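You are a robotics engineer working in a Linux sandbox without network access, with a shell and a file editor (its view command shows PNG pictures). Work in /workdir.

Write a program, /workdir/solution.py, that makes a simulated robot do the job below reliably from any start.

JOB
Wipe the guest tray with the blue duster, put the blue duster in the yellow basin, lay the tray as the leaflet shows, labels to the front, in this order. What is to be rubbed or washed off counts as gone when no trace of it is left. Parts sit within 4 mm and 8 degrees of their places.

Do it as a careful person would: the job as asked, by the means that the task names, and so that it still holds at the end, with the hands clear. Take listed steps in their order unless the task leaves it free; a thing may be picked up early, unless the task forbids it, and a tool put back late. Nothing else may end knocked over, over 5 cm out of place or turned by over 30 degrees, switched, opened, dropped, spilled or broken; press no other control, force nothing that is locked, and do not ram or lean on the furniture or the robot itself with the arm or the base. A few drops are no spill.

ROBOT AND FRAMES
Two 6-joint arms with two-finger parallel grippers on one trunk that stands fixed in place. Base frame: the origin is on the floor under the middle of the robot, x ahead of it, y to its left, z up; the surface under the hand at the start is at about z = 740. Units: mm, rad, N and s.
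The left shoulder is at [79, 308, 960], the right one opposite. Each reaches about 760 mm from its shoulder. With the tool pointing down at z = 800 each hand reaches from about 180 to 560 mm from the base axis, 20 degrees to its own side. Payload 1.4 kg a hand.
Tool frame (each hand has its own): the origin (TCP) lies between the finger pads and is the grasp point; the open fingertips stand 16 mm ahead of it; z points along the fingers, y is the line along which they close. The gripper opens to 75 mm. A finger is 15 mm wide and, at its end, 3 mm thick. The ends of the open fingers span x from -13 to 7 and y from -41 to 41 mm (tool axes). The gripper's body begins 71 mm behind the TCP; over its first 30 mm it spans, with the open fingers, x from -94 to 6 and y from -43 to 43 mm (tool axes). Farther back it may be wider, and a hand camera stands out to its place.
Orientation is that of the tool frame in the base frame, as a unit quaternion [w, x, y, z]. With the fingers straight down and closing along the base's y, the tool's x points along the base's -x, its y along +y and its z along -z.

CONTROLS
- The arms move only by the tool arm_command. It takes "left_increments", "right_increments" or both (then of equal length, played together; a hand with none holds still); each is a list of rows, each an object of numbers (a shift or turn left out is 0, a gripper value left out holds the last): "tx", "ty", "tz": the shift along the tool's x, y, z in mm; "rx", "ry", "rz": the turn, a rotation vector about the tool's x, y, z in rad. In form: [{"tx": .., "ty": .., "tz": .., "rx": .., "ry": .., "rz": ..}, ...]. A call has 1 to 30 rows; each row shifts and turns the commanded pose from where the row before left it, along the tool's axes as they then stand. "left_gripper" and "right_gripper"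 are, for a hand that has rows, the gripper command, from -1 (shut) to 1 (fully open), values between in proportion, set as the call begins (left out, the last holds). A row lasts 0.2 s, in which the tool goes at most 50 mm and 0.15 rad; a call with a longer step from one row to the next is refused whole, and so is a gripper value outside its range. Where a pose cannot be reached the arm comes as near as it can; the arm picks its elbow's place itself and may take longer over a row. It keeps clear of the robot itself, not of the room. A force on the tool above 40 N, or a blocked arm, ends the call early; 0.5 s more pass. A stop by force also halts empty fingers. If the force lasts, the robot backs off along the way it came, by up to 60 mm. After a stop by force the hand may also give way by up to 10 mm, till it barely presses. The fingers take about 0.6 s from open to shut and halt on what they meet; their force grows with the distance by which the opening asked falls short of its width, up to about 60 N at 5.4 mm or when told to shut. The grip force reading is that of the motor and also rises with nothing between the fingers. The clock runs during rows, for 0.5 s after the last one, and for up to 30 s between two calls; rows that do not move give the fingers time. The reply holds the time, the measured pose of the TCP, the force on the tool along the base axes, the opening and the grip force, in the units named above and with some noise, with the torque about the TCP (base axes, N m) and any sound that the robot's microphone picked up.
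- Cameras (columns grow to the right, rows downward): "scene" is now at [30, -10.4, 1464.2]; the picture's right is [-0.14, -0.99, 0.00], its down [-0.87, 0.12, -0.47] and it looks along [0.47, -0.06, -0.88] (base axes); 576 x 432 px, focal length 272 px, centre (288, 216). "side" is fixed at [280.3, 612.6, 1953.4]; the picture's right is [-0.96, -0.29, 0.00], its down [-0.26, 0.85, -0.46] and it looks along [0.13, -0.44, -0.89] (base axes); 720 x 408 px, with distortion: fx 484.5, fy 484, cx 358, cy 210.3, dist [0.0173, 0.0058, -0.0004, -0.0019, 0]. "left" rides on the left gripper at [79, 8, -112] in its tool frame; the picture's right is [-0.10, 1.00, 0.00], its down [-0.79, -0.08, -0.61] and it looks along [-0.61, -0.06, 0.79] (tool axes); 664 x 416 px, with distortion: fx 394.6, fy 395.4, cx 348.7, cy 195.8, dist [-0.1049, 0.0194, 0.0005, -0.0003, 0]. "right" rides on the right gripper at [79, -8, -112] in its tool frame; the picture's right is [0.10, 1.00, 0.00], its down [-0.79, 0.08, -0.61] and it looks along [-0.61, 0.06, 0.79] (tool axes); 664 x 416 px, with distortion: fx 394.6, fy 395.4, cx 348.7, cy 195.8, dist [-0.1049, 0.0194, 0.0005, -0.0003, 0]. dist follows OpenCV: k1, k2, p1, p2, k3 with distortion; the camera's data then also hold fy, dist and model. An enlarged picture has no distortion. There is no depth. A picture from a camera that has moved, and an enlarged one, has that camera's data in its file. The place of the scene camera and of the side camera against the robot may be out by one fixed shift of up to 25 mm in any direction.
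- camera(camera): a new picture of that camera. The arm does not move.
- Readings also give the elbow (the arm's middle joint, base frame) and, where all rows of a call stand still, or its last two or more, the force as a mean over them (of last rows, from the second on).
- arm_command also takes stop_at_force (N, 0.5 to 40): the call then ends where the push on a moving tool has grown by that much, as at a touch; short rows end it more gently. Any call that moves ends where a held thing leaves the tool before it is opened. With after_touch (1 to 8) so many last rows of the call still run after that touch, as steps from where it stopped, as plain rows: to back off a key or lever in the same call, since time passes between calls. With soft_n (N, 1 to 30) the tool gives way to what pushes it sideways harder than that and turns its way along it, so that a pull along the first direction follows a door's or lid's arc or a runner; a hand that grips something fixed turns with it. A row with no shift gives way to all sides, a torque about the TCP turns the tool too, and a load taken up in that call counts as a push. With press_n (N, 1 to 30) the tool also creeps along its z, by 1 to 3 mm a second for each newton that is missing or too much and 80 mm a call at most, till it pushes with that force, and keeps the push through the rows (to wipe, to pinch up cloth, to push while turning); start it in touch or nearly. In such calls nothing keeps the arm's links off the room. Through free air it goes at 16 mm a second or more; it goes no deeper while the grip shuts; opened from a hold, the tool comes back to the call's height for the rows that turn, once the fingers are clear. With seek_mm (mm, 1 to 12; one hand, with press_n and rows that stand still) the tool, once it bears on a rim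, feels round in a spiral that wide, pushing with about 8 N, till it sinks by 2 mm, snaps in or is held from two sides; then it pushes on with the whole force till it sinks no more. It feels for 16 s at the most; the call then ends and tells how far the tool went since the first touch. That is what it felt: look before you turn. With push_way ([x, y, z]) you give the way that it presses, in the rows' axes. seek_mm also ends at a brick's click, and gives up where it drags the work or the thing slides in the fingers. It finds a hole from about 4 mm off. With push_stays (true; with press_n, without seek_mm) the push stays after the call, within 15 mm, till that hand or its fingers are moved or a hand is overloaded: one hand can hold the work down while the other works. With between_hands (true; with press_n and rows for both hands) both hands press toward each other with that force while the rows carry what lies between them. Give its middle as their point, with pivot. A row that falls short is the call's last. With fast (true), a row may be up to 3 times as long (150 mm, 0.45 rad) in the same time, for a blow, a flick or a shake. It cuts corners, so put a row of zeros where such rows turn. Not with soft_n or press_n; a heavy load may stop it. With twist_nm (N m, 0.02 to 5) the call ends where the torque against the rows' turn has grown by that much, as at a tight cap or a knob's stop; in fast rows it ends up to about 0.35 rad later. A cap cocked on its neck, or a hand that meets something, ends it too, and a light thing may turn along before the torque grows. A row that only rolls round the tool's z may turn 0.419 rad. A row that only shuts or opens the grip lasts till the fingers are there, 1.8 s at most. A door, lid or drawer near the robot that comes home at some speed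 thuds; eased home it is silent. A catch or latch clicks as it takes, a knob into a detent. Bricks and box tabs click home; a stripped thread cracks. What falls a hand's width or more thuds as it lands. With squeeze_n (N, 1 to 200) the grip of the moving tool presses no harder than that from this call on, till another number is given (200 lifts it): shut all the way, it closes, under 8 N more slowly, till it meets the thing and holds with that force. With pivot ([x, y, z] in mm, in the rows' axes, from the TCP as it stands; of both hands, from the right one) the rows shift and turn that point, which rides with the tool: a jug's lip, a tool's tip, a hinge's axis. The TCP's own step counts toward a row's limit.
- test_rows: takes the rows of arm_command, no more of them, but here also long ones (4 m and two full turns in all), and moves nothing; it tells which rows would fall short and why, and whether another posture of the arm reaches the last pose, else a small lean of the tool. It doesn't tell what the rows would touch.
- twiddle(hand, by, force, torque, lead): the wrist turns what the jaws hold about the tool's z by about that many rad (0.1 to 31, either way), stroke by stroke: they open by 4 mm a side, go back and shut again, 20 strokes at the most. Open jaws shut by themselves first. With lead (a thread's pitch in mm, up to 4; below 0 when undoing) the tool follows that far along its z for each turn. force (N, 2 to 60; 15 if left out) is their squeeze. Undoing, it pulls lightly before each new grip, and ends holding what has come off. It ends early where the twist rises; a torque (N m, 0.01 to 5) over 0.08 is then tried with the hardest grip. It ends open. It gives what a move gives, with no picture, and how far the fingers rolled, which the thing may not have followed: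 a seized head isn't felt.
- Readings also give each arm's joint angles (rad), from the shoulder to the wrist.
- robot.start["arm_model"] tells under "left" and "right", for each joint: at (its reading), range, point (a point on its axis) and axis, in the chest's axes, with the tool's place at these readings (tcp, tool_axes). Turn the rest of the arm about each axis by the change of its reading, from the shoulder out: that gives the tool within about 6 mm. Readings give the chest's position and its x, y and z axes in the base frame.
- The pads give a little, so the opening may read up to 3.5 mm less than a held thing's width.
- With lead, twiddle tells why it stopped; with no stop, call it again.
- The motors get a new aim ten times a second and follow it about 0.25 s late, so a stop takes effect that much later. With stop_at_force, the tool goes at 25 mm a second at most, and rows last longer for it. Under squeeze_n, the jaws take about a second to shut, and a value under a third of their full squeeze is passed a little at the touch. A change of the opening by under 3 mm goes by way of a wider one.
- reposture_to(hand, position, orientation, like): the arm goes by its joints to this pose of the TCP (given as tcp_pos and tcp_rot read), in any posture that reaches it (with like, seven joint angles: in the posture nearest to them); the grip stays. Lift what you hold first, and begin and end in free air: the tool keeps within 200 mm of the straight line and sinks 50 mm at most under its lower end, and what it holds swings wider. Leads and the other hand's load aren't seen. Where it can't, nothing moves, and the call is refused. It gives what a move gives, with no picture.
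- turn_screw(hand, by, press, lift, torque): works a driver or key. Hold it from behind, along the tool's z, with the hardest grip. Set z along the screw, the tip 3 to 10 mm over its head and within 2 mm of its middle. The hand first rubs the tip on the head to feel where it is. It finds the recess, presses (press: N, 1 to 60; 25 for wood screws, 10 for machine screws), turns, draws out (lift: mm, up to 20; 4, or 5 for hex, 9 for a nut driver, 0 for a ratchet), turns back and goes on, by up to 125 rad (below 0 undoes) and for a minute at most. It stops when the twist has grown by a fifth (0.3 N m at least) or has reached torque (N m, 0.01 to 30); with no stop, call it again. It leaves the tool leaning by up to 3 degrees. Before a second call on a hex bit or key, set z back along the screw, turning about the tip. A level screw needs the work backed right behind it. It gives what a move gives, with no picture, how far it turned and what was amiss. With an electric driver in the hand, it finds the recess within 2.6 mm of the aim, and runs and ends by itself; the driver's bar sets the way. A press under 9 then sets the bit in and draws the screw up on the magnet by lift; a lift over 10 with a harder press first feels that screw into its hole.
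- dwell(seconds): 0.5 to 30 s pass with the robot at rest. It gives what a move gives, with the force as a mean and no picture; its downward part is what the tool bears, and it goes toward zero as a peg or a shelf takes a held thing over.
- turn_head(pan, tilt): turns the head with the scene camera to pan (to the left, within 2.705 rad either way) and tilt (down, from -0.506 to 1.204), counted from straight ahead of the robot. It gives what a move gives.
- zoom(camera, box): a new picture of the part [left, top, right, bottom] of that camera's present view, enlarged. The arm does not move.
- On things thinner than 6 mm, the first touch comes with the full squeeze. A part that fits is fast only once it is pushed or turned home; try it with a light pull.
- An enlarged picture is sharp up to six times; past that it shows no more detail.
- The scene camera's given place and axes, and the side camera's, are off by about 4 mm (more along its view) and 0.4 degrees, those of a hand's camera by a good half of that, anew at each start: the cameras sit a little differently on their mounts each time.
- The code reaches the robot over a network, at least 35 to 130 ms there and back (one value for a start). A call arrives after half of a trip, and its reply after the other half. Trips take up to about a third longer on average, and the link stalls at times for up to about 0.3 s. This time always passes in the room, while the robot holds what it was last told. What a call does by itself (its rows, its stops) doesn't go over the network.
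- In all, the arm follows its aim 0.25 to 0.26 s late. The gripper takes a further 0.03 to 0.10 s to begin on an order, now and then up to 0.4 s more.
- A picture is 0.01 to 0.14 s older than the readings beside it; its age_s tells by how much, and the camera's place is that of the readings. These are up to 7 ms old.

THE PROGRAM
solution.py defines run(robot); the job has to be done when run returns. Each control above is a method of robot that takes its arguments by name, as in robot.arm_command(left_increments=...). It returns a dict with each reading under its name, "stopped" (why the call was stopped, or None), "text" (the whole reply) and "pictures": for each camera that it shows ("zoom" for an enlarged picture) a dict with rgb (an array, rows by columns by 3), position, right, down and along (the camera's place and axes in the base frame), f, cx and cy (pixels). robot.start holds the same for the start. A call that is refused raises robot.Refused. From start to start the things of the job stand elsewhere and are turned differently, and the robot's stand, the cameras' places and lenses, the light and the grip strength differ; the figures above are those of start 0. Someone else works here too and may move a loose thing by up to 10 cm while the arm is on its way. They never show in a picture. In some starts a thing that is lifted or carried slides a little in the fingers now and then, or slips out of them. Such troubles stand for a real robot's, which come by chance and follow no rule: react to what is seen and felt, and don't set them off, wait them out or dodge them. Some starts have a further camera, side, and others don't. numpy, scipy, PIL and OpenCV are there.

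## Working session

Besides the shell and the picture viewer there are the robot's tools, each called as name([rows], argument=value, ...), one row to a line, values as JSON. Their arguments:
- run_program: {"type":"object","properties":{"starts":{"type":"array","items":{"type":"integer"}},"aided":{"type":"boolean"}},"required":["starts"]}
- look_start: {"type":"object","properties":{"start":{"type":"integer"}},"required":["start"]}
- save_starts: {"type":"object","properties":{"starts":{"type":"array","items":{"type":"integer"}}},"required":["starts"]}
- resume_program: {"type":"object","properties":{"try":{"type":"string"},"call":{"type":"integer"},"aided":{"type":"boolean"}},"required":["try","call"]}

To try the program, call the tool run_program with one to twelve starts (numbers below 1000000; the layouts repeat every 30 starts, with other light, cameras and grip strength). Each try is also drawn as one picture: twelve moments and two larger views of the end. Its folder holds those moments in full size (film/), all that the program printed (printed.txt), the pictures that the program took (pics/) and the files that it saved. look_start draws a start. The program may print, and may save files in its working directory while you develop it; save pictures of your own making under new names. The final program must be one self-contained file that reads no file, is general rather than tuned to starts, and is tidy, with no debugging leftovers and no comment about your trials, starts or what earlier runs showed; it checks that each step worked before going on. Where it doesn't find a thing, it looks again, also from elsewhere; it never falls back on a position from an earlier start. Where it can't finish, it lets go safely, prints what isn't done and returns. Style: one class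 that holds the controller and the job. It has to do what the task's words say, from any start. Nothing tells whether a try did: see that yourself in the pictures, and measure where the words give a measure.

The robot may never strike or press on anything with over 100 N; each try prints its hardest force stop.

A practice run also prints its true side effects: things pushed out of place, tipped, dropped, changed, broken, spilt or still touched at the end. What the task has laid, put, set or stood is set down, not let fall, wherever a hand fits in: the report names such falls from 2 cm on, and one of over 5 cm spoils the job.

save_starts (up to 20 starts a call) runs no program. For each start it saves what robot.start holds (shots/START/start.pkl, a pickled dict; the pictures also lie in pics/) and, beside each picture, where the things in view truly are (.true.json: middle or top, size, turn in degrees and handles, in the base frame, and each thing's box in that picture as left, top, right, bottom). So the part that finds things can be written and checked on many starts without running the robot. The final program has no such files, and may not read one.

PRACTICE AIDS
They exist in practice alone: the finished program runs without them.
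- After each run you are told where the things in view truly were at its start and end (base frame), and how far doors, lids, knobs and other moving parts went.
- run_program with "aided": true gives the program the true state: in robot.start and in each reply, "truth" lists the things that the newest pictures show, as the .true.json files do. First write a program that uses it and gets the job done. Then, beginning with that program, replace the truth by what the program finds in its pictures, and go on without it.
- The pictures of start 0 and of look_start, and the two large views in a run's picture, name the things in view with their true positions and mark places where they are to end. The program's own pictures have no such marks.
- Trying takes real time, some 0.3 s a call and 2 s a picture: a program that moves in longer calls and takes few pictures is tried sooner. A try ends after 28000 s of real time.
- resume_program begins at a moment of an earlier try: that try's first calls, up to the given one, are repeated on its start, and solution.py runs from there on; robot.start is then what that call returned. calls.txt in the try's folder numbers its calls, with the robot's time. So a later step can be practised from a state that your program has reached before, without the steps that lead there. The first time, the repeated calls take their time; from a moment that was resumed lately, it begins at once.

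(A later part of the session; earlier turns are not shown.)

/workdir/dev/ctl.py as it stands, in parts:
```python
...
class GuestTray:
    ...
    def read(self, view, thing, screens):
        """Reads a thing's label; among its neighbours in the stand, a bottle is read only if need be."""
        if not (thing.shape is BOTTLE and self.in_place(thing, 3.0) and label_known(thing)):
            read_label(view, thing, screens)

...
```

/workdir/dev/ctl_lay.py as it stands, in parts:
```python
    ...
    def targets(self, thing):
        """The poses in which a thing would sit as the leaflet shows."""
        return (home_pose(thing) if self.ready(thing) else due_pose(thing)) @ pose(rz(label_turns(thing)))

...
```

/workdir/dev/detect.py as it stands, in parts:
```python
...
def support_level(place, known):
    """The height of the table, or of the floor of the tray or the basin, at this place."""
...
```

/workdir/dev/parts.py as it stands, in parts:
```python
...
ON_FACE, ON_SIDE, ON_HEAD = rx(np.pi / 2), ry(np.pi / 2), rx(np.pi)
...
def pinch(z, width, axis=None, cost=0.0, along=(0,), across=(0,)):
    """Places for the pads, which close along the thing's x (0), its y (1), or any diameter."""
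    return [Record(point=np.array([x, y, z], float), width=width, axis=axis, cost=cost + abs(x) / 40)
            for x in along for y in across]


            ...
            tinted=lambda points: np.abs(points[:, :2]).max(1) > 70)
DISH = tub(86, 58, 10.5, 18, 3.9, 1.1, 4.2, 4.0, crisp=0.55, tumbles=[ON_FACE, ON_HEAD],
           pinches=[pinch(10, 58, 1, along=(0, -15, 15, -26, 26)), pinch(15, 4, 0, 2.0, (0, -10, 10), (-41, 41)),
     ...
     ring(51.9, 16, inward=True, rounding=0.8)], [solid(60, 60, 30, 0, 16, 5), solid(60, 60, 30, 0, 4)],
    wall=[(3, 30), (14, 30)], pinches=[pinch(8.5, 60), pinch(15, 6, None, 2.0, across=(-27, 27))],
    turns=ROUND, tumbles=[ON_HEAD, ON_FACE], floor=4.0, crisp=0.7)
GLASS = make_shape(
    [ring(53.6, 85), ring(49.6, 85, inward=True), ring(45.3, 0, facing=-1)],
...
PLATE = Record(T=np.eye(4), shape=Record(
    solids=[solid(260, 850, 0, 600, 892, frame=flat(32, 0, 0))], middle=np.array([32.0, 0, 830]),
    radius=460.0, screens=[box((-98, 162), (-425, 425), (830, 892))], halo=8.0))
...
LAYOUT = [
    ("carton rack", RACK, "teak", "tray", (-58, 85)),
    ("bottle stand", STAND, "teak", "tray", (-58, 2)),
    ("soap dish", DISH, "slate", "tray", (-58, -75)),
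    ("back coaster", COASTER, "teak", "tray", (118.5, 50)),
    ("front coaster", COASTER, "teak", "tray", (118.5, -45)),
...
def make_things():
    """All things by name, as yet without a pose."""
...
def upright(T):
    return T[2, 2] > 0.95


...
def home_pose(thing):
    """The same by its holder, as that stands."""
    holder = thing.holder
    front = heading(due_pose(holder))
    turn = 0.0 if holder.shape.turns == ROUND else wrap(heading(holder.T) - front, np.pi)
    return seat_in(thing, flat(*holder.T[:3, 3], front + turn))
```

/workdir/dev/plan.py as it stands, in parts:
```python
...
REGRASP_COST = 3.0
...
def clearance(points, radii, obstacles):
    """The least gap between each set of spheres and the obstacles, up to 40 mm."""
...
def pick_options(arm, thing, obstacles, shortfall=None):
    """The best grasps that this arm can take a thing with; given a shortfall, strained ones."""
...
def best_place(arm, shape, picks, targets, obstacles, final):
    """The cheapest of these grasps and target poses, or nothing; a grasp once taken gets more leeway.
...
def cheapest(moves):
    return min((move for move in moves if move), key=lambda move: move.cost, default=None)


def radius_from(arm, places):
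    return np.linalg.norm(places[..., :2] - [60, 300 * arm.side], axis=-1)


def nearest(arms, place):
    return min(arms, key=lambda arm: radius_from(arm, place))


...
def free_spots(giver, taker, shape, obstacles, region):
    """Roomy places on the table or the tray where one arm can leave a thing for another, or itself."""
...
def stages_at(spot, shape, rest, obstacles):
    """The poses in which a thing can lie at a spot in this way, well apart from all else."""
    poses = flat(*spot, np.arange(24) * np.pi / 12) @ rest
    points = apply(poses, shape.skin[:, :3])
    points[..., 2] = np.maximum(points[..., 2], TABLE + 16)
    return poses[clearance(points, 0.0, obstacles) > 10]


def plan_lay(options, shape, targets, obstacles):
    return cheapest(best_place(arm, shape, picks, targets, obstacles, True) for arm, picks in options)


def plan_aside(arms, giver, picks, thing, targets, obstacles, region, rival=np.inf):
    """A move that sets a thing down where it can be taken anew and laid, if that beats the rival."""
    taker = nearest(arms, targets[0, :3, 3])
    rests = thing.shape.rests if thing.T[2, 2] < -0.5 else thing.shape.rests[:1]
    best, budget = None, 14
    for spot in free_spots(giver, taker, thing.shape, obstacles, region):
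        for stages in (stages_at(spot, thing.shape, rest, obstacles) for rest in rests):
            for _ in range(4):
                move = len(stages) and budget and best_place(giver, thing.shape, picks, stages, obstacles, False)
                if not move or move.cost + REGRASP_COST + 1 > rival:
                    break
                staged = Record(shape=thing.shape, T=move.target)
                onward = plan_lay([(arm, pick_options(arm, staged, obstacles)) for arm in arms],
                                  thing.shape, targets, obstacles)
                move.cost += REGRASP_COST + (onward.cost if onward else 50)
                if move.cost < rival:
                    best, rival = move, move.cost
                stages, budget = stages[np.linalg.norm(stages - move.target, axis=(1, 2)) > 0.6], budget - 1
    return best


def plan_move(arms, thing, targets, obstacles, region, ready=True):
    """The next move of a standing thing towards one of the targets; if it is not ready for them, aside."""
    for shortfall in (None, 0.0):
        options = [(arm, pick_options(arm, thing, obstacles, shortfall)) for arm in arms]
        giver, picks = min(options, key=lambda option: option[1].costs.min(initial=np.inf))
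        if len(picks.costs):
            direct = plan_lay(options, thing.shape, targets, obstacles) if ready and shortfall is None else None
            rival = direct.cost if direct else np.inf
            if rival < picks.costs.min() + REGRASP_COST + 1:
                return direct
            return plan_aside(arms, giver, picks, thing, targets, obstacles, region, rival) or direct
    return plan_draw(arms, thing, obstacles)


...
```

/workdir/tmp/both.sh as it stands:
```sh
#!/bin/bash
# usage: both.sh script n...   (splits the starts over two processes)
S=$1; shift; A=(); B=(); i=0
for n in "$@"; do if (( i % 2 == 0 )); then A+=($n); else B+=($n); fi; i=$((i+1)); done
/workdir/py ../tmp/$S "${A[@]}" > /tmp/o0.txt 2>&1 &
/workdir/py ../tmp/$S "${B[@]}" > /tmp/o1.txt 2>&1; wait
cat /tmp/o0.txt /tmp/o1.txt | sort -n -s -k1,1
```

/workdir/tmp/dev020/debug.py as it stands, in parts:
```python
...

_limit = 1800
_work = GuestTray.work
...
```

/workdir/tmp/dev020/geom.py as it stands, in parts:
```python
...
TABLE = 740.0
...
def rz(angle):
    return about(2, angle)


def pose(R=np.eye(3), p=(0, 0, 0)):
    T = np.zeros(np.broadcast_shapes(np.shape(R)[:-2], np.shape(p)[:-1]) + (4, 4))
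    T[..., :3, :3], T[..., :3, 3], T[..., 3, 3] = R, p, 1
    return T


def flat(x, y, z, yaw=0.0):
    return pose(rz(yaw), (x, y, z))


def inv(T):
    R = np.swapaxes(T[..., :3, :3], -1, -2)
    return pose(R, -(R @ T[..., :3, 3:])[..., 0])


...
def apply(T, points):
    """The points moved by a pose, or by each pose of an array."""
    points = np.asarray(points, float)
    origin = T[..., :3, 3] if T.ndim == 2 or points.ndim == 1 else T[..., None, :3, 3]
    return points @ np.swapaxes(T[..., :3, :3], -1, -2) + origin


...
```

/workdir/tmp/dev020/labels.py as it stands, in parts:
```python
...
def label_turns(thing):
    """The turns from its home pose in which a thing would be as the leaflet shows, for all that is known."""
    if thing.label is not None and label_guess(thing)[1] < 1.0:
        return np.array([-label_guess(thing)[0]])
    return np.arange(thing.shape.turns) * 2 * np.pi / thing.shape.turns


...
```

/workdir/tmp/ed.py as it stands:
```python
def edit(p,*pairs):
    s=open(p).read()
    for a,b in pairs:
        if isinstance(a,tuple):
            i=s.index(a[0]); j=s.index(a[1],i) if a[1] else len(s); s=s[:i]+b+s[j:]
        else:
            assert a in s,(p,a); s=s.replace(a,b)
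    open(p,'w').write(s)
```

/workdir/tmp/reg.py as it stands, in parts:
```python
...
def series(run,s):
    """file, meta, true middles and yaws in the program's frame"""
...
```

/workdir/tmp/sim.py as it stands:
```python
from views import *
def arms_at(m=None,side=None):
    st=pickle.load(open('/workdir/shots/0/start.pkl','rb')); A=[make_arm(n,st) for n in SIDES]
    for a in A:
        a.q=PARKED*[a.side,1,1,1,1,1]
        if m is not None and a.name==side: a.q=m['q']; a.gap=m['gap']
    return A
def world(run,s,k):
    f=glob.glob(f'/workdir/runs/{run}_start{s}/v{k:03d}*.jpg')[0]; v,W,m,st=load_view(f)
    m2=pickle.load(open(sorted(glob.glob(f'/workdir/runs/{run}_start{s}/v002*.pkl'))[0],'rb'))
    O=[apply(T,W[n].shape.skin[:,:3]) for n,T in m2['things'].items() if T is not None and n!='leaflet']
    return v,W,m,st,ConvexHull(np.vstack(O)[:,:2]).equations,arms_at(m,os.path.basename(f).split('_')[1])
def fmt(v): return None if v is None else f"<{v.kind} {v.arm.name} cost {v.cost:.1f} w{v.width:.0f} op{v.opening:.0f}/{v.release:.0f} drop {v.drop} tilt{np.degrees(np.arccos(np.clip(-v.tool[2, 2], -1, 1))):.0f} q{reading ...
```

```bash
cd /workdir; for s in 13 17; do echo "=== $s"; python3 tmp/tr.py 020 $s | grep "FRONT COASTER" | cut -c1-220 | head -10; done; echo; python3 tmp/tr.py 020 15 | grep "FRONT CO" | cut -c1-200 | head -8;  python3 tmp/tr.py 020 7 | grep -E "BODY|SOAP DISH" | cut -c1-200 | head -14
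```

```text
=== 13
319 FRONT COASTER: T[lay R c2.0 w60 op75/75 tilt15] F(front coasterv063) sxv063 Txv063 
330 FRONT COASTER: S T[lay R c1.9 w60 op75/75 tilt10] Txv066 NOT[221.7 276.6 -4 ] due [ 263.4 -237.2] 3.3v066 
353 FRONT COASTER: S F(front coasterv067) V F(front coasterv068) sxv068 
428 FRONT COASTER: S V F(front coasterv082) sxv082 
513 FRONT COASTER: S V F(front coasterv096) sxv096 <<1.   7. -10.] F [1.6, 0.7, -0.7] gap 75.1  heard: thud, thud>> 
599 FRONT COASTER: S 
607 FRONT COASTER: S 
612 FRONT COASTER: S 
617 FRONT COASTER: S S 
=== 17
281 FRONT COASTER: T[aside R c15.7 w6 op30/26 tilt55] Txv056 NOT[312.6 481.8 -4 ] due [ 458 -346.6] 4.1v056 
288 FRONT COASTER: T[aside R c15.2 w6 op30/26 tilt56] Txv056 NOT[312.6 481.8 -4 ] due [ 458 -346.6] 4.1v056 
295 FRONT COASTER: T[aside R c15.2 w6 op30/26 tilt56] P[aside] P[aside] P[aside] P[aside] P[aside] P[aside] GIVEBACK <<2.] F [0.8, -0.9, 0.8] gap 19.2  heard: thud stops so far: 6>> NOT[312.1 482.6 -4 ] due [ 458.8 -346.
339 FRONT COASTER: T[aside R c15.4 w6 op30/26 tilt55] F(front coasterv060) sxv060 Txv060 
347 FRONT COASTER: S V F(front coasterv062) sxv062 
426 FRONT COASTER: S V F(front coasterv076) sxv076 
503 FRONT COASTER: S V F(front coasterv090) sxv090 
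583 FRONT COASTER: S 
593 FRONT COASTER: S S 

266 FRONT COASTER: T[lay R c3.4 w60 op75/75 tilt30] Txv051 NOT[ 55.3 263.8 -4 ] due [264.7 -50.6] 1.0v051 
282 FRONT COASTER: S T[lay R c3.6 w60 op75/75 tilt30] Txv054 NOT[ 56.8 264.3 -4 ] due [265.3 -52.1] 1.0v054 
298 FRONT COASTER: S T[lay R c3.6 w60 op75/75 tilt30] Txv057 NOT[ 58 264 -4.] due [264.9 -53.3] 1.0v057 
316 FRONT COASTER: S T[lay R c3.5 w60 op75/75 tilt30] P[lay] NOT[ 2.8 -6.2 0 ] due [-6.1 -2.9] 0.7v064 
354 FRONT COASTER: T[lay R c2.8 w60 op75/75 tilt0] P[lay] OK[-0.6 0 0 ] due [0 0.6] 0.1v069 S 
1058 FRONT COVER: V NOT[160.4 408.7 -82.2] due [ 411.9 -151.5] 1.0v179 
1065 FRONT COVER: V NOT[160.8 408.6 -82.2] due [ 411.8 -151.9] 1.0v180 
1072 FRONT COVER: V NOT[161.3 408.5 -82.2] due [ 411.7 -152.4] 1.0v181 
176 SOAP DISH: T[lay L c3.0 w58 op75/70 tilt25] P[lay] ixv036 P[lay] NOT[-5.8 2.2 0 ] due [2.2 5.8] 0.8v039 
210 SOAP DISH: T[lay L c2.7 w58 op75/70 tilt0] P[lay] OK[ 0.6 1.1 -0 ] due [ 1.1 -0.6] 0.5v044 
625 BODY LOTION: T[lay L c0.1 w35 op59/55 tilt10] P[lay] <<ng left the tool; the commanded pose is now the measured one>> F(body lotionv110) 
641 BODY LOTION: S LYINGv111 V NOT[-371.6 38.9 7.9] due [ 41.2 370.3] 8.8v112 
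657 BODY LOTION: V NOT[-371.7 38.6 7.9] due [ 40.9 370.4] 8.7v113 
665 BODY LOTION: V NOT[-371.4 38.5 7.9] due [ 40.8 370 ] 8.6v114 
673 BODY LOTION: V NOT[-371.4 38.3 7.9] due [ 40.6 370.1] 8.4v115 
681 BODY LOTION: V NOT[-371.5 38.2 7.9] due [ 40.6 370.1] 8.2v116 
689 BODY LOTION: V NOT[-371.4 38.2 7.9] due [ 40.6 370 ] 8.2v117 
697 BODY LOTION: V NOT[-371.2 38.3 7.9] due [ 40.6 369.9] 8.1v118 
705 BODY LOTION: V NOT[-371.1 38.1 7.9] due [ 40.5 369.8] 8.1v119 S 
956 SOAP DISH: T[draw L c4.3 w4 op28/28 tilt29] Txv158 NOT[-553.5 -170.3 25 ] due [-164.8 555.2] 12.7v158 
962 SOAP DISH: T[draw L c4.3 w4 op28/28 tilt19] <<4. -7.  5.] F [-0.9, -0.8, 1.0] gap 28.2  heard: crash, thud>> F(soap dishv160) sxv160 Txv160 
972 SOAP DISH: S F(soapv161) LYINGv161 T[draw L c4.2 w4 op28/28 tilt19] F(soap dishv162) sxv162 Txv162 
```

```bash
cd /workdir; cat > tmp/t.py <<'EOF'
from sim import *
def go(s,k,name):
    v,W,m,st,region,arms=world('020',s,k); t=W[name]
    ob=[x for x in st if x is not t]+[PLATE]
    print(s,name,t.T[:3,3].round(),t.T[:3,2].round(2),[round(radius_from(a,t.T[:3,3])) for a in arms])
    print(' near',[(x.name,round(float(clearance(apply(t.T,t.shape.skin[:,:3]),0.,[x])))) for x in ob[:-1]+[] if clearance(apply(t.T,t.shape.skin[:,:3]),0.,[x])<40], round(float(clearance(apply(t.T,t.shape.skin[:,:3]),0.,[PLATE]))))
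    for a in arms:
        print(' ',a.name,[(len(p.costs),p.costs.min(initial=99).round(1)) for p in (pick_options(a,t,ob,sf) for sf in (None,0.,20.))])
    tg=home_pose(t)@pose(rz(label_turns(t)[:1] if t.label is not None else label_turns(t)))
    print('  ',fmt(plan_move(arms,t,tg,ob,region)))
    return v,W,arms,ob
if __name__=='__main__':
    go(15,179,'front cover'); go(7,113,'body lotion'); go(17,56,'front coaster')
EOF
./py ../tmp/t.py; python3 tmp/tr.py 020 6 | grep -E "SOAP" | cut -c1-200;  python3 tmp/tr.py 020 14 | grep -E "SOAP" | cut -c1-200; python3 tmp/tr.py 020 5 | grep -E "SOAP" | cut -c1-200
```

```text
15 front cover [ 787. -290.  740.] [-0.  0.  1.] [936, 727]
 near [] 40
  left [(0, np.float64(99.0)), (0, np.float64(99.0)), (0, np.float64(99.0))]
  right [(0, np.float64(99.0)), (0, np.float64(99.0)), (17, np.float64(14.1))]
   <draw right cost 14.1 w59 op75/75 drop 0.0 tilt55 q[0.02 1.44 0.61 0.11 0.04 0.05] to [ 697. -291.  740.]>
7 body lotion [444. 304. 757.] [ 1.   -0.07 -0.  ] [384, 715]
 near [] 40
  left [(35, np.float64(0.0)), (499, np.float64(1.0)), (495, np.float64(1.0))]
  right [(0, np.float64(99.0)), (0, np.float64(99.0)), (0, np.float64(99.0))]
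   None
17 front coaster [ 795. -349.  740.] [-0.  0.  1.] [981, 737]
 near [] 40
  left [(0, np.float64(99.0)), (0, np.float64(99.0)), (0, np.float64(99.0))]
  right [(0, np.float64(99.0)), (0, np.float64(99.0)), (4, np.float64(19.6))]
   <draw right cost 19.6 w6 op30/30 drop 0.0 tilt61 q[-0.07  1.35  0.87 -0.14 -0.25 -0.72] to [ 705. -343.  740.]>
172 SOAP DISH: T[aside L c7.9 w4 op28/24 tilt30] P[aside] NOT[-175.1 2.8 -4 ] due [ 5.4 175.1] 59.5v038 
196 SOAP DISH: T[lay L c1.2 w58 op75/70 tilt0] Txv040 NOT[-175.2 2.4 -4 ] due [ 4.9 175.2] 59.5v040 
205 SOAP DISH: S T[lay L c1.2 w58 op75/70 tilt0] Txv043 NOT[-175.4 2.4 -4 ] due [ 5 175.3] 59.6v043 
217 SOAP DISH: S T[lay L c1.2 w58 op75/70 tilt0] P[lay] OK[0.4 1.5 0 ] due [ 1.5 -0.4] 0.2v050 
975 SOAP: T[aside L c6.0 w38 op62/58 tilt25] P[aside] NOT[-192.7 29 -8 ] due [ 35.5 190.9] 43.2v165 
1003 SOAP: T[lay L c2.2 w38 op62/58 tilt0] P[lay] OK[ 0.7 -1 -0 ] due [ 0.2 -1 ] 0.0v171 
1527 SOAP: V NOT[ 1.5 -1 0 ] due [ 9.3 -0.9] 0.3v243 
1536 SOAP: V NOT[ 0.9 -1.4 0 ] due [ 9.1 -0.9] 0.5v244 
1545 SOAP: V NOT[ 0.9 -1.6 0 ] due [ 9 -1.] 0.4v245 
1553 SOAP: V NOT[ 0.9 -1.6 0 ] due [ 8.9 -1 ] 0.2v246 
1561 SOAP: V NOT[ 0.8 -1.6 0 ] due [ 8.8 -1 ] 0.3v247 
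1569 SOAP: V NOT[ 1.4 -0.9 0 ] due [ 9 -1.] 0.1v248 
1578 SOAP: V NOT[ 1 -1.4 0 ] due [ 8.9 -1 ] 0.4v249 
178 SOAP DISH: T[lay L c1.4 w58 op75/70 tilt10] P[lay] ixv036 P[lay] OK[-1.6 1.2 0 ] due [1.3 1.6] 0.4v040 
480 SOAP DISH: T[lay L c2.7 w58 op75/70 tilt0] Txv084 OK[-2.9 0.4 0 ] due [0.5 2.9] 0.3v084 S 
700 SOAP DISH: T[lay R c3.2 w4 op28/24 tilt5] Txv119 OK[-2.9 1.1 0 ] due [1.1 2.9] 0.6v119 S 
712 SOAP: T[lay L c2.3 w38 op62/58 tilt5] P[lay] OK[2.1 0.3 0 ] due [0.9 0.9] 0.3v126 
1029 SOAP: V NOT[ 2.5 0.8 -0 ] due [9.8 0.3] 0.7v174 
1037 SOAP: V NOT[ 2.5 0.6 -0 ] due [9.8 0.4] 0.8v175 
1045 SOAP: V NOT[ 2.2 0.4 -0 ] due [9.7 0.3] 0.1v176 
1054 SOAP: V NOT[ 1.9 0.4 -0 ] due [9.6 0.3] 0.1v177 
1062 SOAP: V NOT[ 2 0.8 -0 ] due [9.6 0.4] 0.2v178 
1070 SOAP: V NOT[ 2 0.4 -0 ] due [9.6 0.3] 0.2v179 
1078 SOAP: V NOT[ 1.9 -0.3 -0 ] due [9.5 0.2] 0.5v180 
1086 SOAP: V NOT[ 1.8 -0.4 -0 ] due [9.5 0.2] 0.6v181 
234 SOAP DISH: T[lay L c4.8 w58 op75/70 tilt35] P[lay] ixv043 P[lay] NOT[ 4.6 -0.7 0 ] due [-4.6 0.8] 0.4v047 
285 SOAP DISH: T[lay L c2.7 w4 op28/24 tilt0] P[lay] OK[ 0.1 -0.3 0 ] due [-0.1 0.3] 0.6v052 
936 SOAP: T[aside L c5.7 w58 op75/75 tilt20] P[aside] NOT[ 195.3 -118.6 -8 ] due [-194 123.1] 44.0v150 
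963 SOAP: T[lay L c2.2 w38 op62/58 tilt5] P[lay] OK[ 0.8 -1.8 0 ] due [-1.3 1.9] 0.7v156 
1215 SOAP: T[lay L c5.5 w38 op52/50 tilt0] P[lay] OK[-0.1 -2.6 0 ] due [ 0.3 -1.7] 1.4v192 S 
1266 SOAP: T[lay L c6.4 w38 op52/44 tilt0] Txv195 OK[-0.1 -3.3 0 ] due [ 0.7 -2 ] 1.0v195 S 
1360 SOAP: T[lay L c6.6 w38 op52/44 tilt0] Txv210 OK[-0.6 -1.7 0 ] due [ 0.5 -2 ] 0.6v210 S 
1374 SOAP: T[lay L c6.6 w38 op52/44 tilt0] Txv212 OK[-0.7 -1.6 0 ] due [ 0.5 -2 ] 0.7v212 S 
1388 SOAP: T[lay L c6.6 w38 op52/44 tilt0] Txv214 OK[-0.2 -1.7 0 ] due [ 0.2 -2 ] 1.0v214 S
```

```bash
cd /workdir; cat > tmp/t2.py <<'EOF'
from reg import *
for s,names in ((14,('soap dish','soap','tray')),(6,('soap dish','soap','tray'))):
    last={}
    for f,m,true in series('020',s):
        for n in names:
            if n in true:
                p=true[n].p
                if n in last and np.linalg.norm(p-last[n][0])>2.5 and np.linalg.norm(p-last[n][0])<30: print(s,n,last[n][1],'->',os.path.basename(f)[:-4],(p-last[n][0]).round(1),'err',true[n].err.round(1))
                last[n]=p,os.path.basename(f)[:4]
EOF
./py ../tmp/t2.py
```

```text
14 soap dish v036 -> v037_left_soap_dish [18. 11.  3.] err [ 1.3 -6.9 -5.6]
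14 soap dish v037 -> v038_left_soap_dish [ -2.   0. -21.] err [ 1.  -6.7 -5.9]
14 soap dish v038 -> v039_left_soap_dish [ 5. -5.  4.] err [-0.5 -3.6 -2.1]
14 soap dish v039 -> v040_left_soap_dish [ 4. -3. -9.] err [ 0.3 -1.7  0. ]
14 soap v123 -> v124_left_soap [  1.   1. -26.] err [0.2 0.4 0.9]
14 soap v124 -> v125_left_soap [ 3. -2.  1.] err [-0.  0.  1.]
14 soap v125 -> v126_left_soap [  0.   0. -10.] err [ 0.  -0.4  0. ]
6 soap dish v037 -> v038_left_soap_dish [  2.  -1. -20.] err [0.4 0.1 0. ]
6 soap dish v047 -> v048_left_soap_dish [  1.   1. -16.] err [ 0.2 -1.7 -1.9]
6 soap dish v049 -> v050_left_soap_dish [ 1. -0. -7.] err [ 0.1 -0.4  0. ]
6 soap v164 -> v165_left_soap [  1.  -0. -21.] err [-1.5  0.1  0. ]
6 soap v168 -> v169_left_soap [  1.  -2. -20.] err [-0.5  0.7 -0. ]
6 soap v170 -> v171_left_soap [  0.   0. -12.] err [-0.1 -0.   0. ]
```

```bash
cd /workdir; cat > tmp/lying.py <<'EOF'
from sim import *
import time
def setup(s,name):
    T,P=pickle.load(open(f'/workdir/tmp/w{s}.pkl','rb')); W=make_things()
    for n,(t,i) in P.items(): W[n].T=t
    W['duster'].T=W['basin'].T@flat(0,0,4)
    known=lambda x=None:[t for t in W.values() if t.T is not None and t is not x]
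    region=ConvexHull(np.vstack([apply(t.T,t.shape.skin[:,:3])[:,:2] for t in known(W['leaflet'])])).equations
    for row in LAYOUT:
        if row[0]==name: break
        W[row[0]].T=home_pose(W[row[0]])
    return W,known,region
NAMES=['body lotion','shampoo','dental kit','shower cap','soap','front glass','back cover','back coaster','soap dish','carton rack','bottle stand']
if __name__=='__main__':
  for seed in map(int,sys.argv[1:]):
    rng=np.random.default_rng(seed); s=seed%30; name=NAMES[seed%len(NAMES)]; W,known,region=setup(s,name); t=W[name]; arms=arms_at()
    if t.T is None: continue
    src,home=t.T[:3,3],home_pose(t)[:3,3]; k=rng.integers(1,len(t.shape.rests))
    for _ in range(500):
        p=src+(home-src)*rng.random()+rng.normal(0,40,3); p[2]=support_level(p,known(t))
        t.T=flat(*p,rng.random()*2*np.pi)@t.shape.rests[k]; pts=apply(t.T,t.shape.skin[:,:3]); pts[:,2]=np.maximum(pts[:,2],TABLE+9)
        if clearance(pts,0.,known(t)+[PLATE])>3 and p[0]>230: break
    yaws=np.arange(t.shape.turns)*2*np.pi/t.shape.turns
    if t.label is not None: yaws=rng.choice(yaws,1)
    tg=home_pose(t)@pose(rz(yaws)); o=f'{name} rest{k} at {t.T[:3,3].round()} z{t.T[:3,2].round(1)}: '; t0=time.time()
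    for k in range(5):
        m=plan_move(arms,t,tg,known(t)+[PLATE],region)
        if not m: o+='FAIL'; break
        o+='%s%d/%d/%d%s '%(m.arm.name[0],np.degrees(np.arccos(min(-m.tool[2,2],1))),np.degrees(np.arccos(min(-(m.target@inv(m.grip))[2,2],1))),m.cost,{'lay':'','set aside':'>'+'_'*(not upright(m.target)),'draw':'DRAW'}[m.kind])
        t.T=m.target
        if m.kind=='lay': break
    else: o+='LOOP'
    print(seed,o,'%.0fs'%(time.time()-t0))
EOF
time tmp/both.sh lying.py $(seq 0 65)
```

```text
0 body lotion rest1 at [420. 185. 757.] z[ 0.3 -0.9  0. ]: l24/65/8> r4/4/0  1s
1 shampoo rest1 at [518. 328. 757.] z[0.9 0.4 0. ]: FAIL 0s
2 dental kit rest3 at [485. 305. 840.] z[-0.  0. -1.]: l0/0/53>_ l50/40/8>_ l45/44/1  2s
3 shower cap rest3 at [446. 364. 815.] z[ 0.  0. -1.]: l10/10/53>_ l35/55/11>_ l39/50/6  2s
4 soap rest3 at [561. 258. 762.] z[ 0.  0. -1.]: l19/19/56>_ l50/40/13>_ l39/50/7  8s
5 front glass rest2 at [ 561. -223.  825.] z[-0. -0. -1.]: r50/40/14>_ l24/65/8  3s
6 back cover rest1 at [ 486. -372.  756.] z[ 0. -0. -1.]: r50/42/10>_ r30/59/2  2s
7 back coaster rest2 at [ 557. -344.  770.] z[0.9 0.3 0. ]: FAIL 0s
8 soap dish rest2 at [506. 415. 758.] z[ 0. -0. -1.]: l4/4/53>_ l0/0/53>_ l0/0/53>_ l0/0/53>_ l0/0/53>_ LOOP 6s
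9 carton rack rest1 at [456. 329. 760.] z[ 0.2 -1.   0. ]: FAIL 0s
10 bottle stand rest2 at [291. 312. 764.] z[ 0. -0. -1.]: l14/14/54>_ l0/0/53>_ l0/0/53>_ l0/0/53>_ l0/0/53>_ LOOP 5s
11 body lotion rest1 at [554. 321. 757.] z[ 0.8 -0.6  0. ]: FAIL 0s
13 dental kit rest3 at [503. 274. 840.] z[-0. -0. -1.]: l14/14/53>_ l25/25/53>_ l54/35/13>_ l40/49/6> l15/15/0  3s
14 shower cap rest1 at [640. 446. 751.] z[-0.  1.  0.]: FAIL 1s
15 soap rest3 at [456. 273. 762.] z[ 0.  0. -1.]: l0/0/53>_ l0/0/53>_ l0/0/53>_ l0/0/53>_ l0/0/53>_ LOOP 10s
16 front glass rest2 at [ 603. -142.  825.] z[ 0. -0. -1.]: r54/37/9>_ l50/40/3  1s
17 back cover rest2 at [ 628. -287.  769.] z[0.7 0.8 0. ]: FAIL 0s
18 back coaster rest2 at [ 386. -111.  774.] z[ 0.7 -0.7  0. ]: FAIL 0s
19 soap dish rest2 at [541. 241. 758.] z[ 0. -0. -1.]: l4/4/53>_ l0/0/53>_ l0/0/53>_ l0/0/53>_ l0/0/53>_ LOOP 8s
20 carton rack rest2 at [402.  27. 774.] z[-0.  0. -1.]: l0/0/54>_ l0/0/54>_ l0/0/54>_ l0/0/54>_ l0/0/54>_ LOOP 7s
21 bottle stand rest1 at [294. 399. 766.] z[-0.1 -1.   0. ]: FAIL 0s
23 shampoo rest1 at [447. 243. 757.] z[-0.9 -0.3  0. ]: l40/49/4> l0/0/0  1s
24 dental kit rest2 at [463. 446. 762.] z[-0.8 -0.6  0. ]: FAIL 0s
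25 shower cap rest2 at [415. 296. 762.] z[0.4 0.9 0. ]: l29/60/7> l9/9/0  0s
26 soap rest3 at [545. 336. 762.] z[-0.  0. -1.]: l0/0/53>_ l0/0/53>_ l50/40/10>_ l54/34/4  4s
27 front glass rest1 at [ 439. -350.  766.] z[-1.  -0.2  0. ]: r45/44/1  0s
28 back cover rest2 at [488. -66. 769.] z[0.8 0.6 0. ]: FAIL 0s
29 back coaster rest2 at [346. -19. 774.] z[-0.3 -0.9  0. ]: FAIL 0s
30 soap dish rest1 at [661. 267. 769.] z[1. 0. 0.]: FAIL 2s
31 carton rack rest2 at [534. 418. 770.] z[ 0. -0. -1.]: l4/4/53>_ l0/0/53>_ l0/0/53>_ l0/0/53>_ l0/0/53>_ LOOP 5s
32 bottle stand rest2 at [332.  55. 768.] z[ 0.  0. -1.]: r0/0/55>_ l0/0/54>_ l0/0/53>_ l0/0/53>_ l0/0/53>_ LOOP 5s
33 body lotion rest1 at [351. 276. 757.] z[-0.5  0.8  0. ]: l45/45/5> l9/9/0  1s
34 shampoo rest1 at [443. 611. 757.] z[0.1 1.  0. ]: FAIL 0s
35 dental kit rest1 at [567. 298. 751.] z[ 0. -1.  0.]: FAIL 0s
36 shower cap rest2 at [391. 161. 762.] z[-1.  -0.1  0. ]: l45/44/5> r0/0/0  0s
37 soap rest1 at [561. 129. 759.] z[-0.  1.  0.]: l54/34/7> l0/0/2  3s
38 front glass rest1 at [541.  25. 766.] z[ 0.2 -1.   0. ]: FAIL 0s
39 back cover rest2 at [ 516. -276.  769.] z[-1.  -0.3  0. ]: r45/44/1  0s
40 back coaster rest2 at [449. -72. 774.] z[-0.5 -0.9  0. ]: FAIL 0s
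41 soap dish rest2 at [259.  47. 762.] z[ 0.  0. -1.]: r19/19/56>_ l0/0/53>_ l0/0/53>_ l0/0/53>_ l0/0/53>_ LOOP 6s
42 carton rack rest1 at [460. 377. 760.] z[-1.  -0.2  0. ]: FAIL 0s
43 bottle stand rest2 at [261. 364. 764.] z[ 0. -0. -1.]: l0/0/53>_ l0/0/53>_ l0/0/53>_ l0/0/53>_ l0/0/53>_ LOOP 5s
44 body lotion rest1 at [272. 497. 757.] z[ 0.9 -0.5  0. ]: l35/55/6> l4/4/0  0s
45 shampoo rest1 at [423. 279. 757.] z[ 0.7 -0.7  0. ]: FAIL 0s
46 dental kit rest2 at [558. 293. 762.] z[-1.  0.  0.]: l35/54/5> l0/0/0  0s
47 shower cap rest1 at [614. 448. 751.] z[-1. -0.  0.]: l40/49/6> l0/0/0  0s
48 soap rest1 at [394. 223. 759.] z[-0.8 -0.7  0. ]: l50/40/13> l0/0/2  4s
49 front glass rest1 at [ 555. -188.  766.] z[ 0.1 -1.   0. ]: r30/59/2  0s
50 back cover rest2 at [ 390. -528.  769.] z[-0.1 -1.   0. ]: r24/65/6  0s
51 back coaster rest1 at [579.   6. 756.] z[-0.  0. -1.]: r35/35/55>_ r0/0/53>_ r0/0/53>_ r0/0/53>_ r0/0/53>_ LOOP 14s
52 soap dish rest2 at [409. 562. 758.] z[ 0.  0. -1.]: l0/0/53>_ l0/0/53>_ l0/0/53>_ l0/0/53>_ l0/0/53>_ LOOP 5s
53 carton rack rest2 at [519. 139. 770.] z[ 0.  0. -1.]: l0/0/54>_ l10/10/53>_ l14/14/53>_ l14/14/53>_ l14/14/53>_ LOOP 4s
54 bottle stand rest1 at [376. 392. 766.] z[0.3 1.  0. ]: FAIL 0s
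55 body lotion rest1 at [580. 125. 757.] z[ 0.5 -0.9  0. ]: FAIL 0s
56 shampoo rest1 at [428. 264. 757.] z[0.2 1.  0. ]: l35/55/5> l0/0/0  0s
57 dental kit rest1 at [487. 330. 751.] z[ 0.8 -0.6  0. ]: FAIL 0s
58 shower cap rest2 at [616. 349. 762.] z[-1.  -0.2  0. ]: l40/49/2  0s
59 soap rest3 at [426. 700. 762.] z[ 0.  0. -1.]: l19/19/54>_ l0/0/53>_ l0/0/53>_ l0/0/53>_ l50/40/10>_ LOOP 6s
60 front glass rest1 at [ 776. -432.  766.] z[-0.3  1.   0. ]: r62/31/16> r0/0/0  1s
61 back cover rest1 at [ 541. -267.  756.] z[-0. -0. -1.]: r54/37/9>_ r24/65/2  2s
62 back coaster rest1 at [ 419. -193.  756.] z[ 0. -0. -1.]: r0/0/53>_ r0/0/53>_ r0/0/53>_ r0/0/53>_ r0/0/53>_ LOOP 12s
63 soap dish rest1 at [630. 217. 769.] z[0. 1. 0.]: l42/47/11> l4/4/1  4s
64 carton rack rest2 at [572. 255. 770.] z[-0. -0. -1.]: l0/0/53>_ l0/0/53>_ l0/0/53>_ l0/0/53>_ l0/0/53>_ LOOP 7s
65 bottle stand rest1 at [438.  50. 770.] z[ 0.3 -1.   0. ]: FAIL 0s
real	1m18.138s
user	2m29.567s
sys	0m1.707s
```

```bash
cd /workdir; for r in 019 020; do for d in runs/${r}_start*; do awk -v d=$d '/^take\(/{t=$0; sub(/<.*/,"",t)} /left the tool|slid|slip/{s=$0; sub(/lag.*gap/,"gap",s); print d, NR, t, substr(s,1,170)}' $d/trace.txt; done; done | sed 's/runs\///'; ls runs | tail -25 | tr '\n' ' '; grep -ih "slip\|slid" runs/020_start*/calls.txt | head
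```

```text
019_start1 1395 take( conditioner    #896 937.1 arm left_in=30 tcp [342. 439. 932.] gap 16.2 stopped in row 18 (left hand): the held thing left the tool; the commanded pose is now the measured one heard: t
019_start1 1501 take( shower gel    #960 1006.4 arm left_in=24 tcp [300. 414. 922.] gap 16.2 stopped in row 7 (left hand): the held thing left the tool; the commanded pose is now the measured one stopped 
019_start1 1857 take( soap    #1157 1236.0 arm left_in=25 tcp [291. 521. 904.] gap 39.7 stopped in row 10 (left hand): the held thing left the tool; the commanded pose is now the measured one stoppe
019_start1 2161 take( shower gel    #1357 1449.3 arm left_in=12 tcp [384. 168. 932.] gap 16.1 stopped in row 8 (left hand): the held thing left the tool; the commanded pose is now the measured one stopped
019_start5 2816 take( shampoo    #1595 1536.0 arm left_in=25 tcp [260. 145. 932.] gap 16.3 stopped in row 8 (left hand): the held thing left the tool; the commanded pose is now the measured one stopped
019_start5 3569 take( front glass    #2011 2062.4 arm left_in=30 tcp [249. 166. 944.] gap 30.8 stopped in row 13 (left hand): the held thing left the tool; the commanded pose is now the measured one heard:
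019_start6 499 take( shower cap    #336 466.3 arm left_in=28 tcp [367. 358. 929.] gap 0.0 stopped in row 10 (left hand): the held thing left the tool; the commanded pose is now the measured one stopped i
019_start6 665 take( dental kit    #436 569.1 arm left_in=30 tcp [405. 196. 959.] gap 25.6 stopped in row 9 (left hand): the held thing left the tool; the commanded pose is now the measured one stopped i
019_start7 1837 take( conditioner    #1044 1228.4 arm left_in=13 tcp [333. 281. 941.] gap 10.1 stopped in row 3 (left hand): the held thing left the tool; the commanded pose is now the measured one stopped
019_start7 1863 take( conditioner    #1066 1254.3 arm left_in=30 tcp [432. 185. 927.] gap 11.0 stopped in row 19 (left hand): the held thing left the tool; the commanded pose is now the measured one stoppe
020_start1 221 take( soap dish    #203 475.4 arm left_in=19 tcp [340. 187. 892.] gap 0.0 stopped in row 14 (left hand): the held thing left the tool; the commanded pose is now the measured one heard: th
020_start1 307 take( front coaster    #265 563.4 arm right_i=25 tcp [612. -34. 896.] gap 38.4 stopped in row 12 (right hand): the held thing left the tool; the commanded pose is now the measured one heard: 
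020_start1 802 take( body lotion    #576 1001.9 arm left_in=30 tcp [414. 636. 913.] gap 14.8 stopped in row 8 (left hand): the held thing left the tool; the commanded pose is now the measured one stopped 
020_start1 889 take( soap    #648 1084.7 arm left_in=30 tcp [508. 628. 886.] gap 19.2 stopped in row 10 (left hand): the held thing left the tool; the commanded pose is now the measured one stopped
020_start1 1016 take( front glass    #731 1213.9 arm left_in=26 tcp [562.  30. 969.] gap 34.3 stopped in row 12 (left hand): the held thing left the tool; the commanded pose is now the measured one stopped
020_start6 725 take( body lotion    #494 943.6 arm left_in=30 tcp [316. 213. 976.] gap 0.2 stopped in row 19 (left hand): the held thing left the tool; the commanded pose is now the measured one heard: th
020_start7 638 take( body lotion    #421 856.8 arm left_in=28 tcp [458. 177. 956.] gap 5.8 stopped in row 18 (left hand): the held thing left the tool; the commanded pose is now the measured one heard: th
017_start9 018_start1 018_start9 019_start0 019_start1 019_start10 019_start12 019_start2 019_start3 019_start4 019_start5 019_start6 019_start7 019_start8 019_start9 020_start0 020_start1 020_start13 020_start14 020_start15 020_start16 020_start17 020_start5 020_start6 020_start7 
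```

```bash
cd /workdir; cat > tmp/t.py <<'EOF'
exec(open('tmp/ed.py').read())
edit('dev/parts.py',('crisp=0.55, tumbles=[ON_FACE, ON_HEAD],','crisp=0.55, tumbles=[ON_FACE, ON_SIDE, ON_HEAD],'))
edit('dev/plan.py',(('def plan_aside(','def plan_move('),'''def onward_cost(arms, spot, staged, targets, obstacles):
    """What it costs to lay a thing from where it is staged; failing that, how far it is from upright."""
    options = [(arm, pick_options(arm, staged, obstacles)) for arm in arms]
    move = plan_lay(options, staged.shape, targets, obstacles)
    if move:
        return move.cost
    better = [stages_at(spot, staged.shape, rest, obstacles) for rest in staged.shape.rests
              if rest[2, 2] > staged.T[2, 2] + 0.5]
    righting = cheapest(best_place(arm, staged.shape, picks, stages, obstacles, False)
                        for arm, picks in options for stages in better if len(stages))
    return 65 - 40 * staged.T[2, 2] + (min(righting.cost, 20) if righting else 25)


def plan_aside(arms, giver, picks, thing, targets, obstacles, region, rival=np.inf):
    """A move that sets a thing down where it can be taken anew and laid, if that beats the rival.

    A thing that has tumbled may need several such moves, each of which leaves it better placed.
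    """
    spots = free_spots(giver, nearest(arms, targets[0, :3, 3]), thing.shape, obstacles, region)
    best = None
    for rest in (rest for rest in thing.shape.rests if rest[2, 2] > thing.T[2, 2] - 0.5):
        budget = 14 if rival > 20 or upright(rest) else 0
        for spot in spots:
            stages = stages_at(spot, thing.shape, rest, obstacles)
            for _ in range(4 if upright(rest) else 8):
                move = len(stages) and budget and best_place(giver, thing.shape, picks, stages, obstacles, False)
                if not move or move.cost + REGRASP_COST + 1 > rival:
                    break
                staged = Record(shape=thing.shape, T=move.target)
                move.cost += REGRASP_COST + onward_cost(arms, spot, staged, targets, obstacles)
                if move.cost < rival:
                    best, rival = move, move.cost
                stages, budget = stages[np.linalg.norm(stages - move.target, axis=(1, 2)) > 0.6], budget - 1
    return best


'''))
EOF
python3 tmp/t.py; time tmp/both.sh lying.py $(seq 0 65) | sed 's/at \[.*\] z/z/'
```

```text
0 body lotion rest1 z[ 0.3 -0.9  0. ]: l24/65/8> r4/4/0  1s
1 shampoo rest1 z[0.9 0.4 0. ]: l10/10/70>_ l45/44/4> l0/0/0  1s
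2 dental kit rest3 z[-0.  0. -1.]: l54/35/73>_ l40/49/5> l0/0/0  3s
3 shower cap rest3 z[ 0.  0. -1.]: l10/10/110>_ l50/40/8>_ l45/45/3  3s
4 soap rest3 z[ 0.  0. -1.]: l4/4/114>_ l34/55/14>_ l39/50/7  8s
5 front glass rest2 z[-0. -0. -1.]: r54/37/11>_ l40/49/1  2s
6 back cover rest1 z[ 0. -0. -1.]: r34/55/8>_ r30/59/2  4s
7 back coaster rest2 z[0.9 0.3 0. ]: r35/35/94>_ r0/0/93>_ r0/0/93>_ r0/0/93>_ r0/0/93>_ LOOP 5s
8 soap dish rest3 z[ 0. -0. -1.]: l55/35/15>_ l65/25/7  4s
9 carton rack rest1 z[ 0.2 -1.   0. ]: FAIL 0s
10 bottle stand rest2 z[ 0. -0. -1.]: l14/14/134>_ l0/0/133>_ l0/0/133>_ l0/0/133>_ l0/0/133>_ LOOP 6s
11 body lotion rest1 z[ 0.8 -0.6  0. ]: l20/20/10>_ l35/55/5> r0/0/0  2s
13 dental kit rest3 z[-0. -0. -1.]: l50/39/72>_ l45/44/5> l15/15/0  3s
14 shower cap rest1 z[-0.  1.  0.]: l28/26/17>_ l29/60/6> l4/4/0  2s
15 soap rest3 z[ 0.  0. -1.]: l25/65/20>_ l35/55/11> l0/0/2  7s
16 front glass rest2 z[ 0. -0. -1.]: r54/37/8>_ r45/44/1  1s
17 back cover rest2 z[0.7 0.8 0. ]: r35/35/6>_ r45/44/1  1s
18 back coaster rest2 z[ 0.7 -0.7  0. ]: r0/0/93>_ r0/0/93>_ r0/0/93>_ r0/0/93>_ r0/0/93>_ LOOP 6s
19 soap dish rest2 z[-0.7 -0.7  0. ]: l24/24/9>_ l65/25/5  4s
20 carton rack rest2 z[-0.  0. -1.]: l0/0/134>_ l0/0/134>_ l0/0/134>_ l0/0/134>_ l0/0/134>_ LOOP 7s
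21 bottle stand rest1 z[-0.1 -1.   0. ]: FAIL 0s
23 shampoo rest1 z[-0.9 -0.3  0. ]: l40/49/4> l0/0/0  1s
24 dental kit rest2 z[-0.8 -0.6  0. ]: l9/9/6>_ l45/44/1  1s
25 shower cap rest2 z[0.4 0.9 0. ]: l29/60/7> l9/9/0  0s
26 soap rest3 z[-0.  0. -1.]: l50/39/73>_ l54/34/7> l0/0/2  7s
27 front glass rest1 z[-1.  -0.2  0. ]: r45/44/1  0s
28 back cover rest2 z[0.8 0.6 0. ]: r10/10/6>_ r45/44/1  1s
29 back coaster rest2 z[-0.3 -0.9  0. ]: l0/0/93>_ l0/0/93>_ l0/0/93>_ l0/0/93>_ l0/0/93>_ LOOP 9s
30 soap dish rest1 z[1. 0. 0.]: FAIL 2s
31 carton rack rest2 z[ 0. -0. -1.]: l4/4/133>_ l0/0/133>_ l0/0/133>_ l0/0/133>_ l0/0/133>_ LOOP 5s
32 bottle stand rest2 z[ 0.  0. -1.]: r0/0/135>_ l0/0/134>_ l0/0/133>_ l0/0/133>_ l0/0/133>_ LOOP 6s
33 body lotion rest1 z[-0.5  0.8  0. ]: l45/45/5> l9/9/0  1s
34 shampoo rest1 z[0.1 1.  0. ]: l20/20/8>_ l35/54/4  1s
35 dental kit rest1 z[ 0. -1.  0.]: l4/4/18>_ r24/65/8  1s
36 shower cap rest2 z[-1.  -0.1  0. ]: l45/44/5> r0/0/0  0s
37 soap rest1 z[-0.  1.  0.]: l54/34/7> l0/0/2  3s
38 front glass rest1 z[ 0.2 -1.   0. ]: FAIL 0s
39 back cover rest2 z[-1.  -0.3  0. ]: r45/44/1  0s
40 back coaster rest2 z[-0.5 -0.9  0. ]: r0/0/93>_ r0/0/93>_ r0/0/93>_ r0/0/93>_ r0/0/93>_ LOOP 6s
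41 soap dish rest2 z[-0.2  1.   0. ]: l65/25/5  1s
42 carton rack rest1 z[-1.  -0.2  0. ]: FAIL 0s
43 bottle stand rest2 z[ 0. -0. -1.]: l0/0/133>_ l0/0/133>_ l0/0/133>_ l0/0/133>_ l0/0/133>_ LOOP 7s
44 body lotion rest1 z[ 0.9 -0.5  0. ]: l35/55/6> l4/4/0  0s
45 shampoo rest1 z[ 0.7 -0.7  0. ]: l0/0/8>_ l35/55/5  1s
46 dental kit rest2 z[-1.  0.  0.]: l35/54/5> l0/0/0  0s
47 shower cap rest1 z[-1. -0.  0.]: l40/49/6> l0/0/0  0s
48 soap rest1 z[-0.8 -0.7  0. ]: l50/40/13> l0/0/2  4s
49 front glass rest1 z[ 0.1 -1.   0. ]: r30/59/2  0s
50 back cover rest2 z[-0.1 -1.   0. ]: r24/65/6  0s
51 back coaster rest1 z[-0.  0. -1.]: r50/39/97>_ l0/0/93>_ l0/0/93>_ l0/0/93>_ l0/0/93>_ LOOP 12s
52 soap dish rest3 z[ 0.  0. -1.]: l35/54/16>_ l65/24/8  3s
53 carton rack rest2 z[ 0.  0. -1.]: l0/0/134>_ l10/10/133>_ l14/14/133>_ l14/14/133>_ l14/14/133>_ LOOP 7s
54 bottle stand rest1 z[0.3 1.  0. ]: FAIL 0s
55 body lotion rest1 z[ 0.5 -0.9  0. ]: l35/35/10>_ l35/55/6  1s
56 shampoo rest1 z[0.2 1.  0. ]: l35/55/5> l0/0/0  0s
57 dental kit rest1 z[ 0.8 -0.6  0. ]: l4/4/11>_ l35/55/6  1s
58 shower cap rest2 z[-1.  -0.2  0. ]: l40/49/2  0s
59 soap rest3 z[ 0.  0. -1.]: l19/19/112>_ l50/40/10>_ l54/34/4  6s
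60 front glass rest1 z[-0.3  1.   0. ]: r62/31/16> r0/0/0  1s
61 back cover rest1 z[-0. -0. -1.]: r50/40/9>_ r30/59/2  5s
62 back coaster rest1 z[ 0. -0. -1.]: r29/61/102>_ r0/0/93>_ r0/0/93>_ r0/0/93>_ r0/0/93>_ LOOP 9s
63 soap dish rest2 z[-1.  0.  0.]: l65/25/5  1s
64 carton rack rest2 z[-0. -0. -1.]: l0/0/133>_ l0/0/133>_ l0/0/133>_ l0/0/133>_ l0/0/133>_ LOOP 6s
65 bottle stand rest1 z[ 0.3 -1.   0. ]: FAIL 0s
real	1m30.407s
user	2m56.127s
sys	0m1.063s
```

```bash
cd /workdir; cat > tmp/t.py <<'EOF'
exec(open('tmp/ed.py').read())
edit('dev/parts.py',('''    wall=[(3, 30), (14, 30)], pinches=[pinch(8.5, 60), pinch(15, 6, None, 2.0, across=(-27, 27))],
''','''    wall=[(3, 30), (14, 30)],
    pinches=[pinch(8.5, 60), pinch(14, 60, cost=2.0), pinch(15, 6, None, 2.0, across=(-27, 27))],
'''))
edit('dev/debug.py',('_limit = 1800','_limit = 1700'))
EOF
python3 tmp/t.py; tmp/both.sh lying.py 7 18 29 40 51 62 | sed 's/at \[.*\] z/z/'; ./build.sh dev/debug.py; (echo 1 0.1; echo 5 0.2; echo 17 0.15; echo 15 0.1; echo 3 0.3; echo 8 0.05) | xargs -P2 -L1 sh -c 'OMP_NUM_THREADS=1 python3 tmp/mock.py $0 $1 2>&1 | cut -c1-700'
```

```text
7 back coaster rest2 z[0.9 0.3 0. ]: r35/35/94>_ r0/0/93>_ r0/0/93>_ r0/0/93>_ r0/0/93>_ LOOP 7s
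18 back coaster rest2 z[ 0.7 -0.7  0. ]: r39/50/7  0s
29 back coaster rest2 z[-0.3 -0.9  0. ]: r59/29/6  0s
40 back coaster rest2 z[-0.5 -0.9  0. ]: r50/40/10> r0/0/1  4s
51 back coaster rest1 z[-0.  0. -1.]: r50/39/13>_ r59/30/5  7s
62 back coaster rest1 z[ 0. -0. -1.]: r29/61/19>_ l59/29/6  4s
2842 solution.py
1 t 994 cpu 12 22111213111113111 front coaster:lay/r7 Done: tray wiped, duster in the basin, tray laid.
17 t 1152 cpu 21 31112532123331111 front coaster:draw/r17 front coaster:lay/r7 soap:set aside/l10 Done: tray wiped, duster in the basin, tray laid.
5 t 1778 cpu 42 98111755773731121 conditioner:set aside/r7 conditioner:set aside/r7 conditioner:set aside/r7 conditioner:set aside/r7 Not done: laying the carton rack, laying the vanity kit, laying the shower cap, laying the dental kit
15 t 1397 cpu 24 46111243435213131 dental kit:set aside/l7 back cover:draw/r16 Done: tray wiped, duster in the basin, tray laid.
3 t 1435 cpu 25 29411431223321111 carton rack:set aside/l7 soap dish:set aside/l12 conditioner:lay/l9 soap:set aside/l7 Not done: putting the duster in the basin, laying the bottle stand, laying the conditioner, laying the shower gel, laying the shampoo, laying the body lotion
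8 t 805 cpu 13 12112121112111111 Done: tray wiped, duster in the basin, tray laid.
```

```bash
cd /workdir; rm -rf tmp/dev021; cp -r dev tmp/dev021; du -sh runs | tail -1; df -h /workdir | tail -1
```

```text
5.0G	runs
/dev/vda        252G  6.7G   75G   9% /
```

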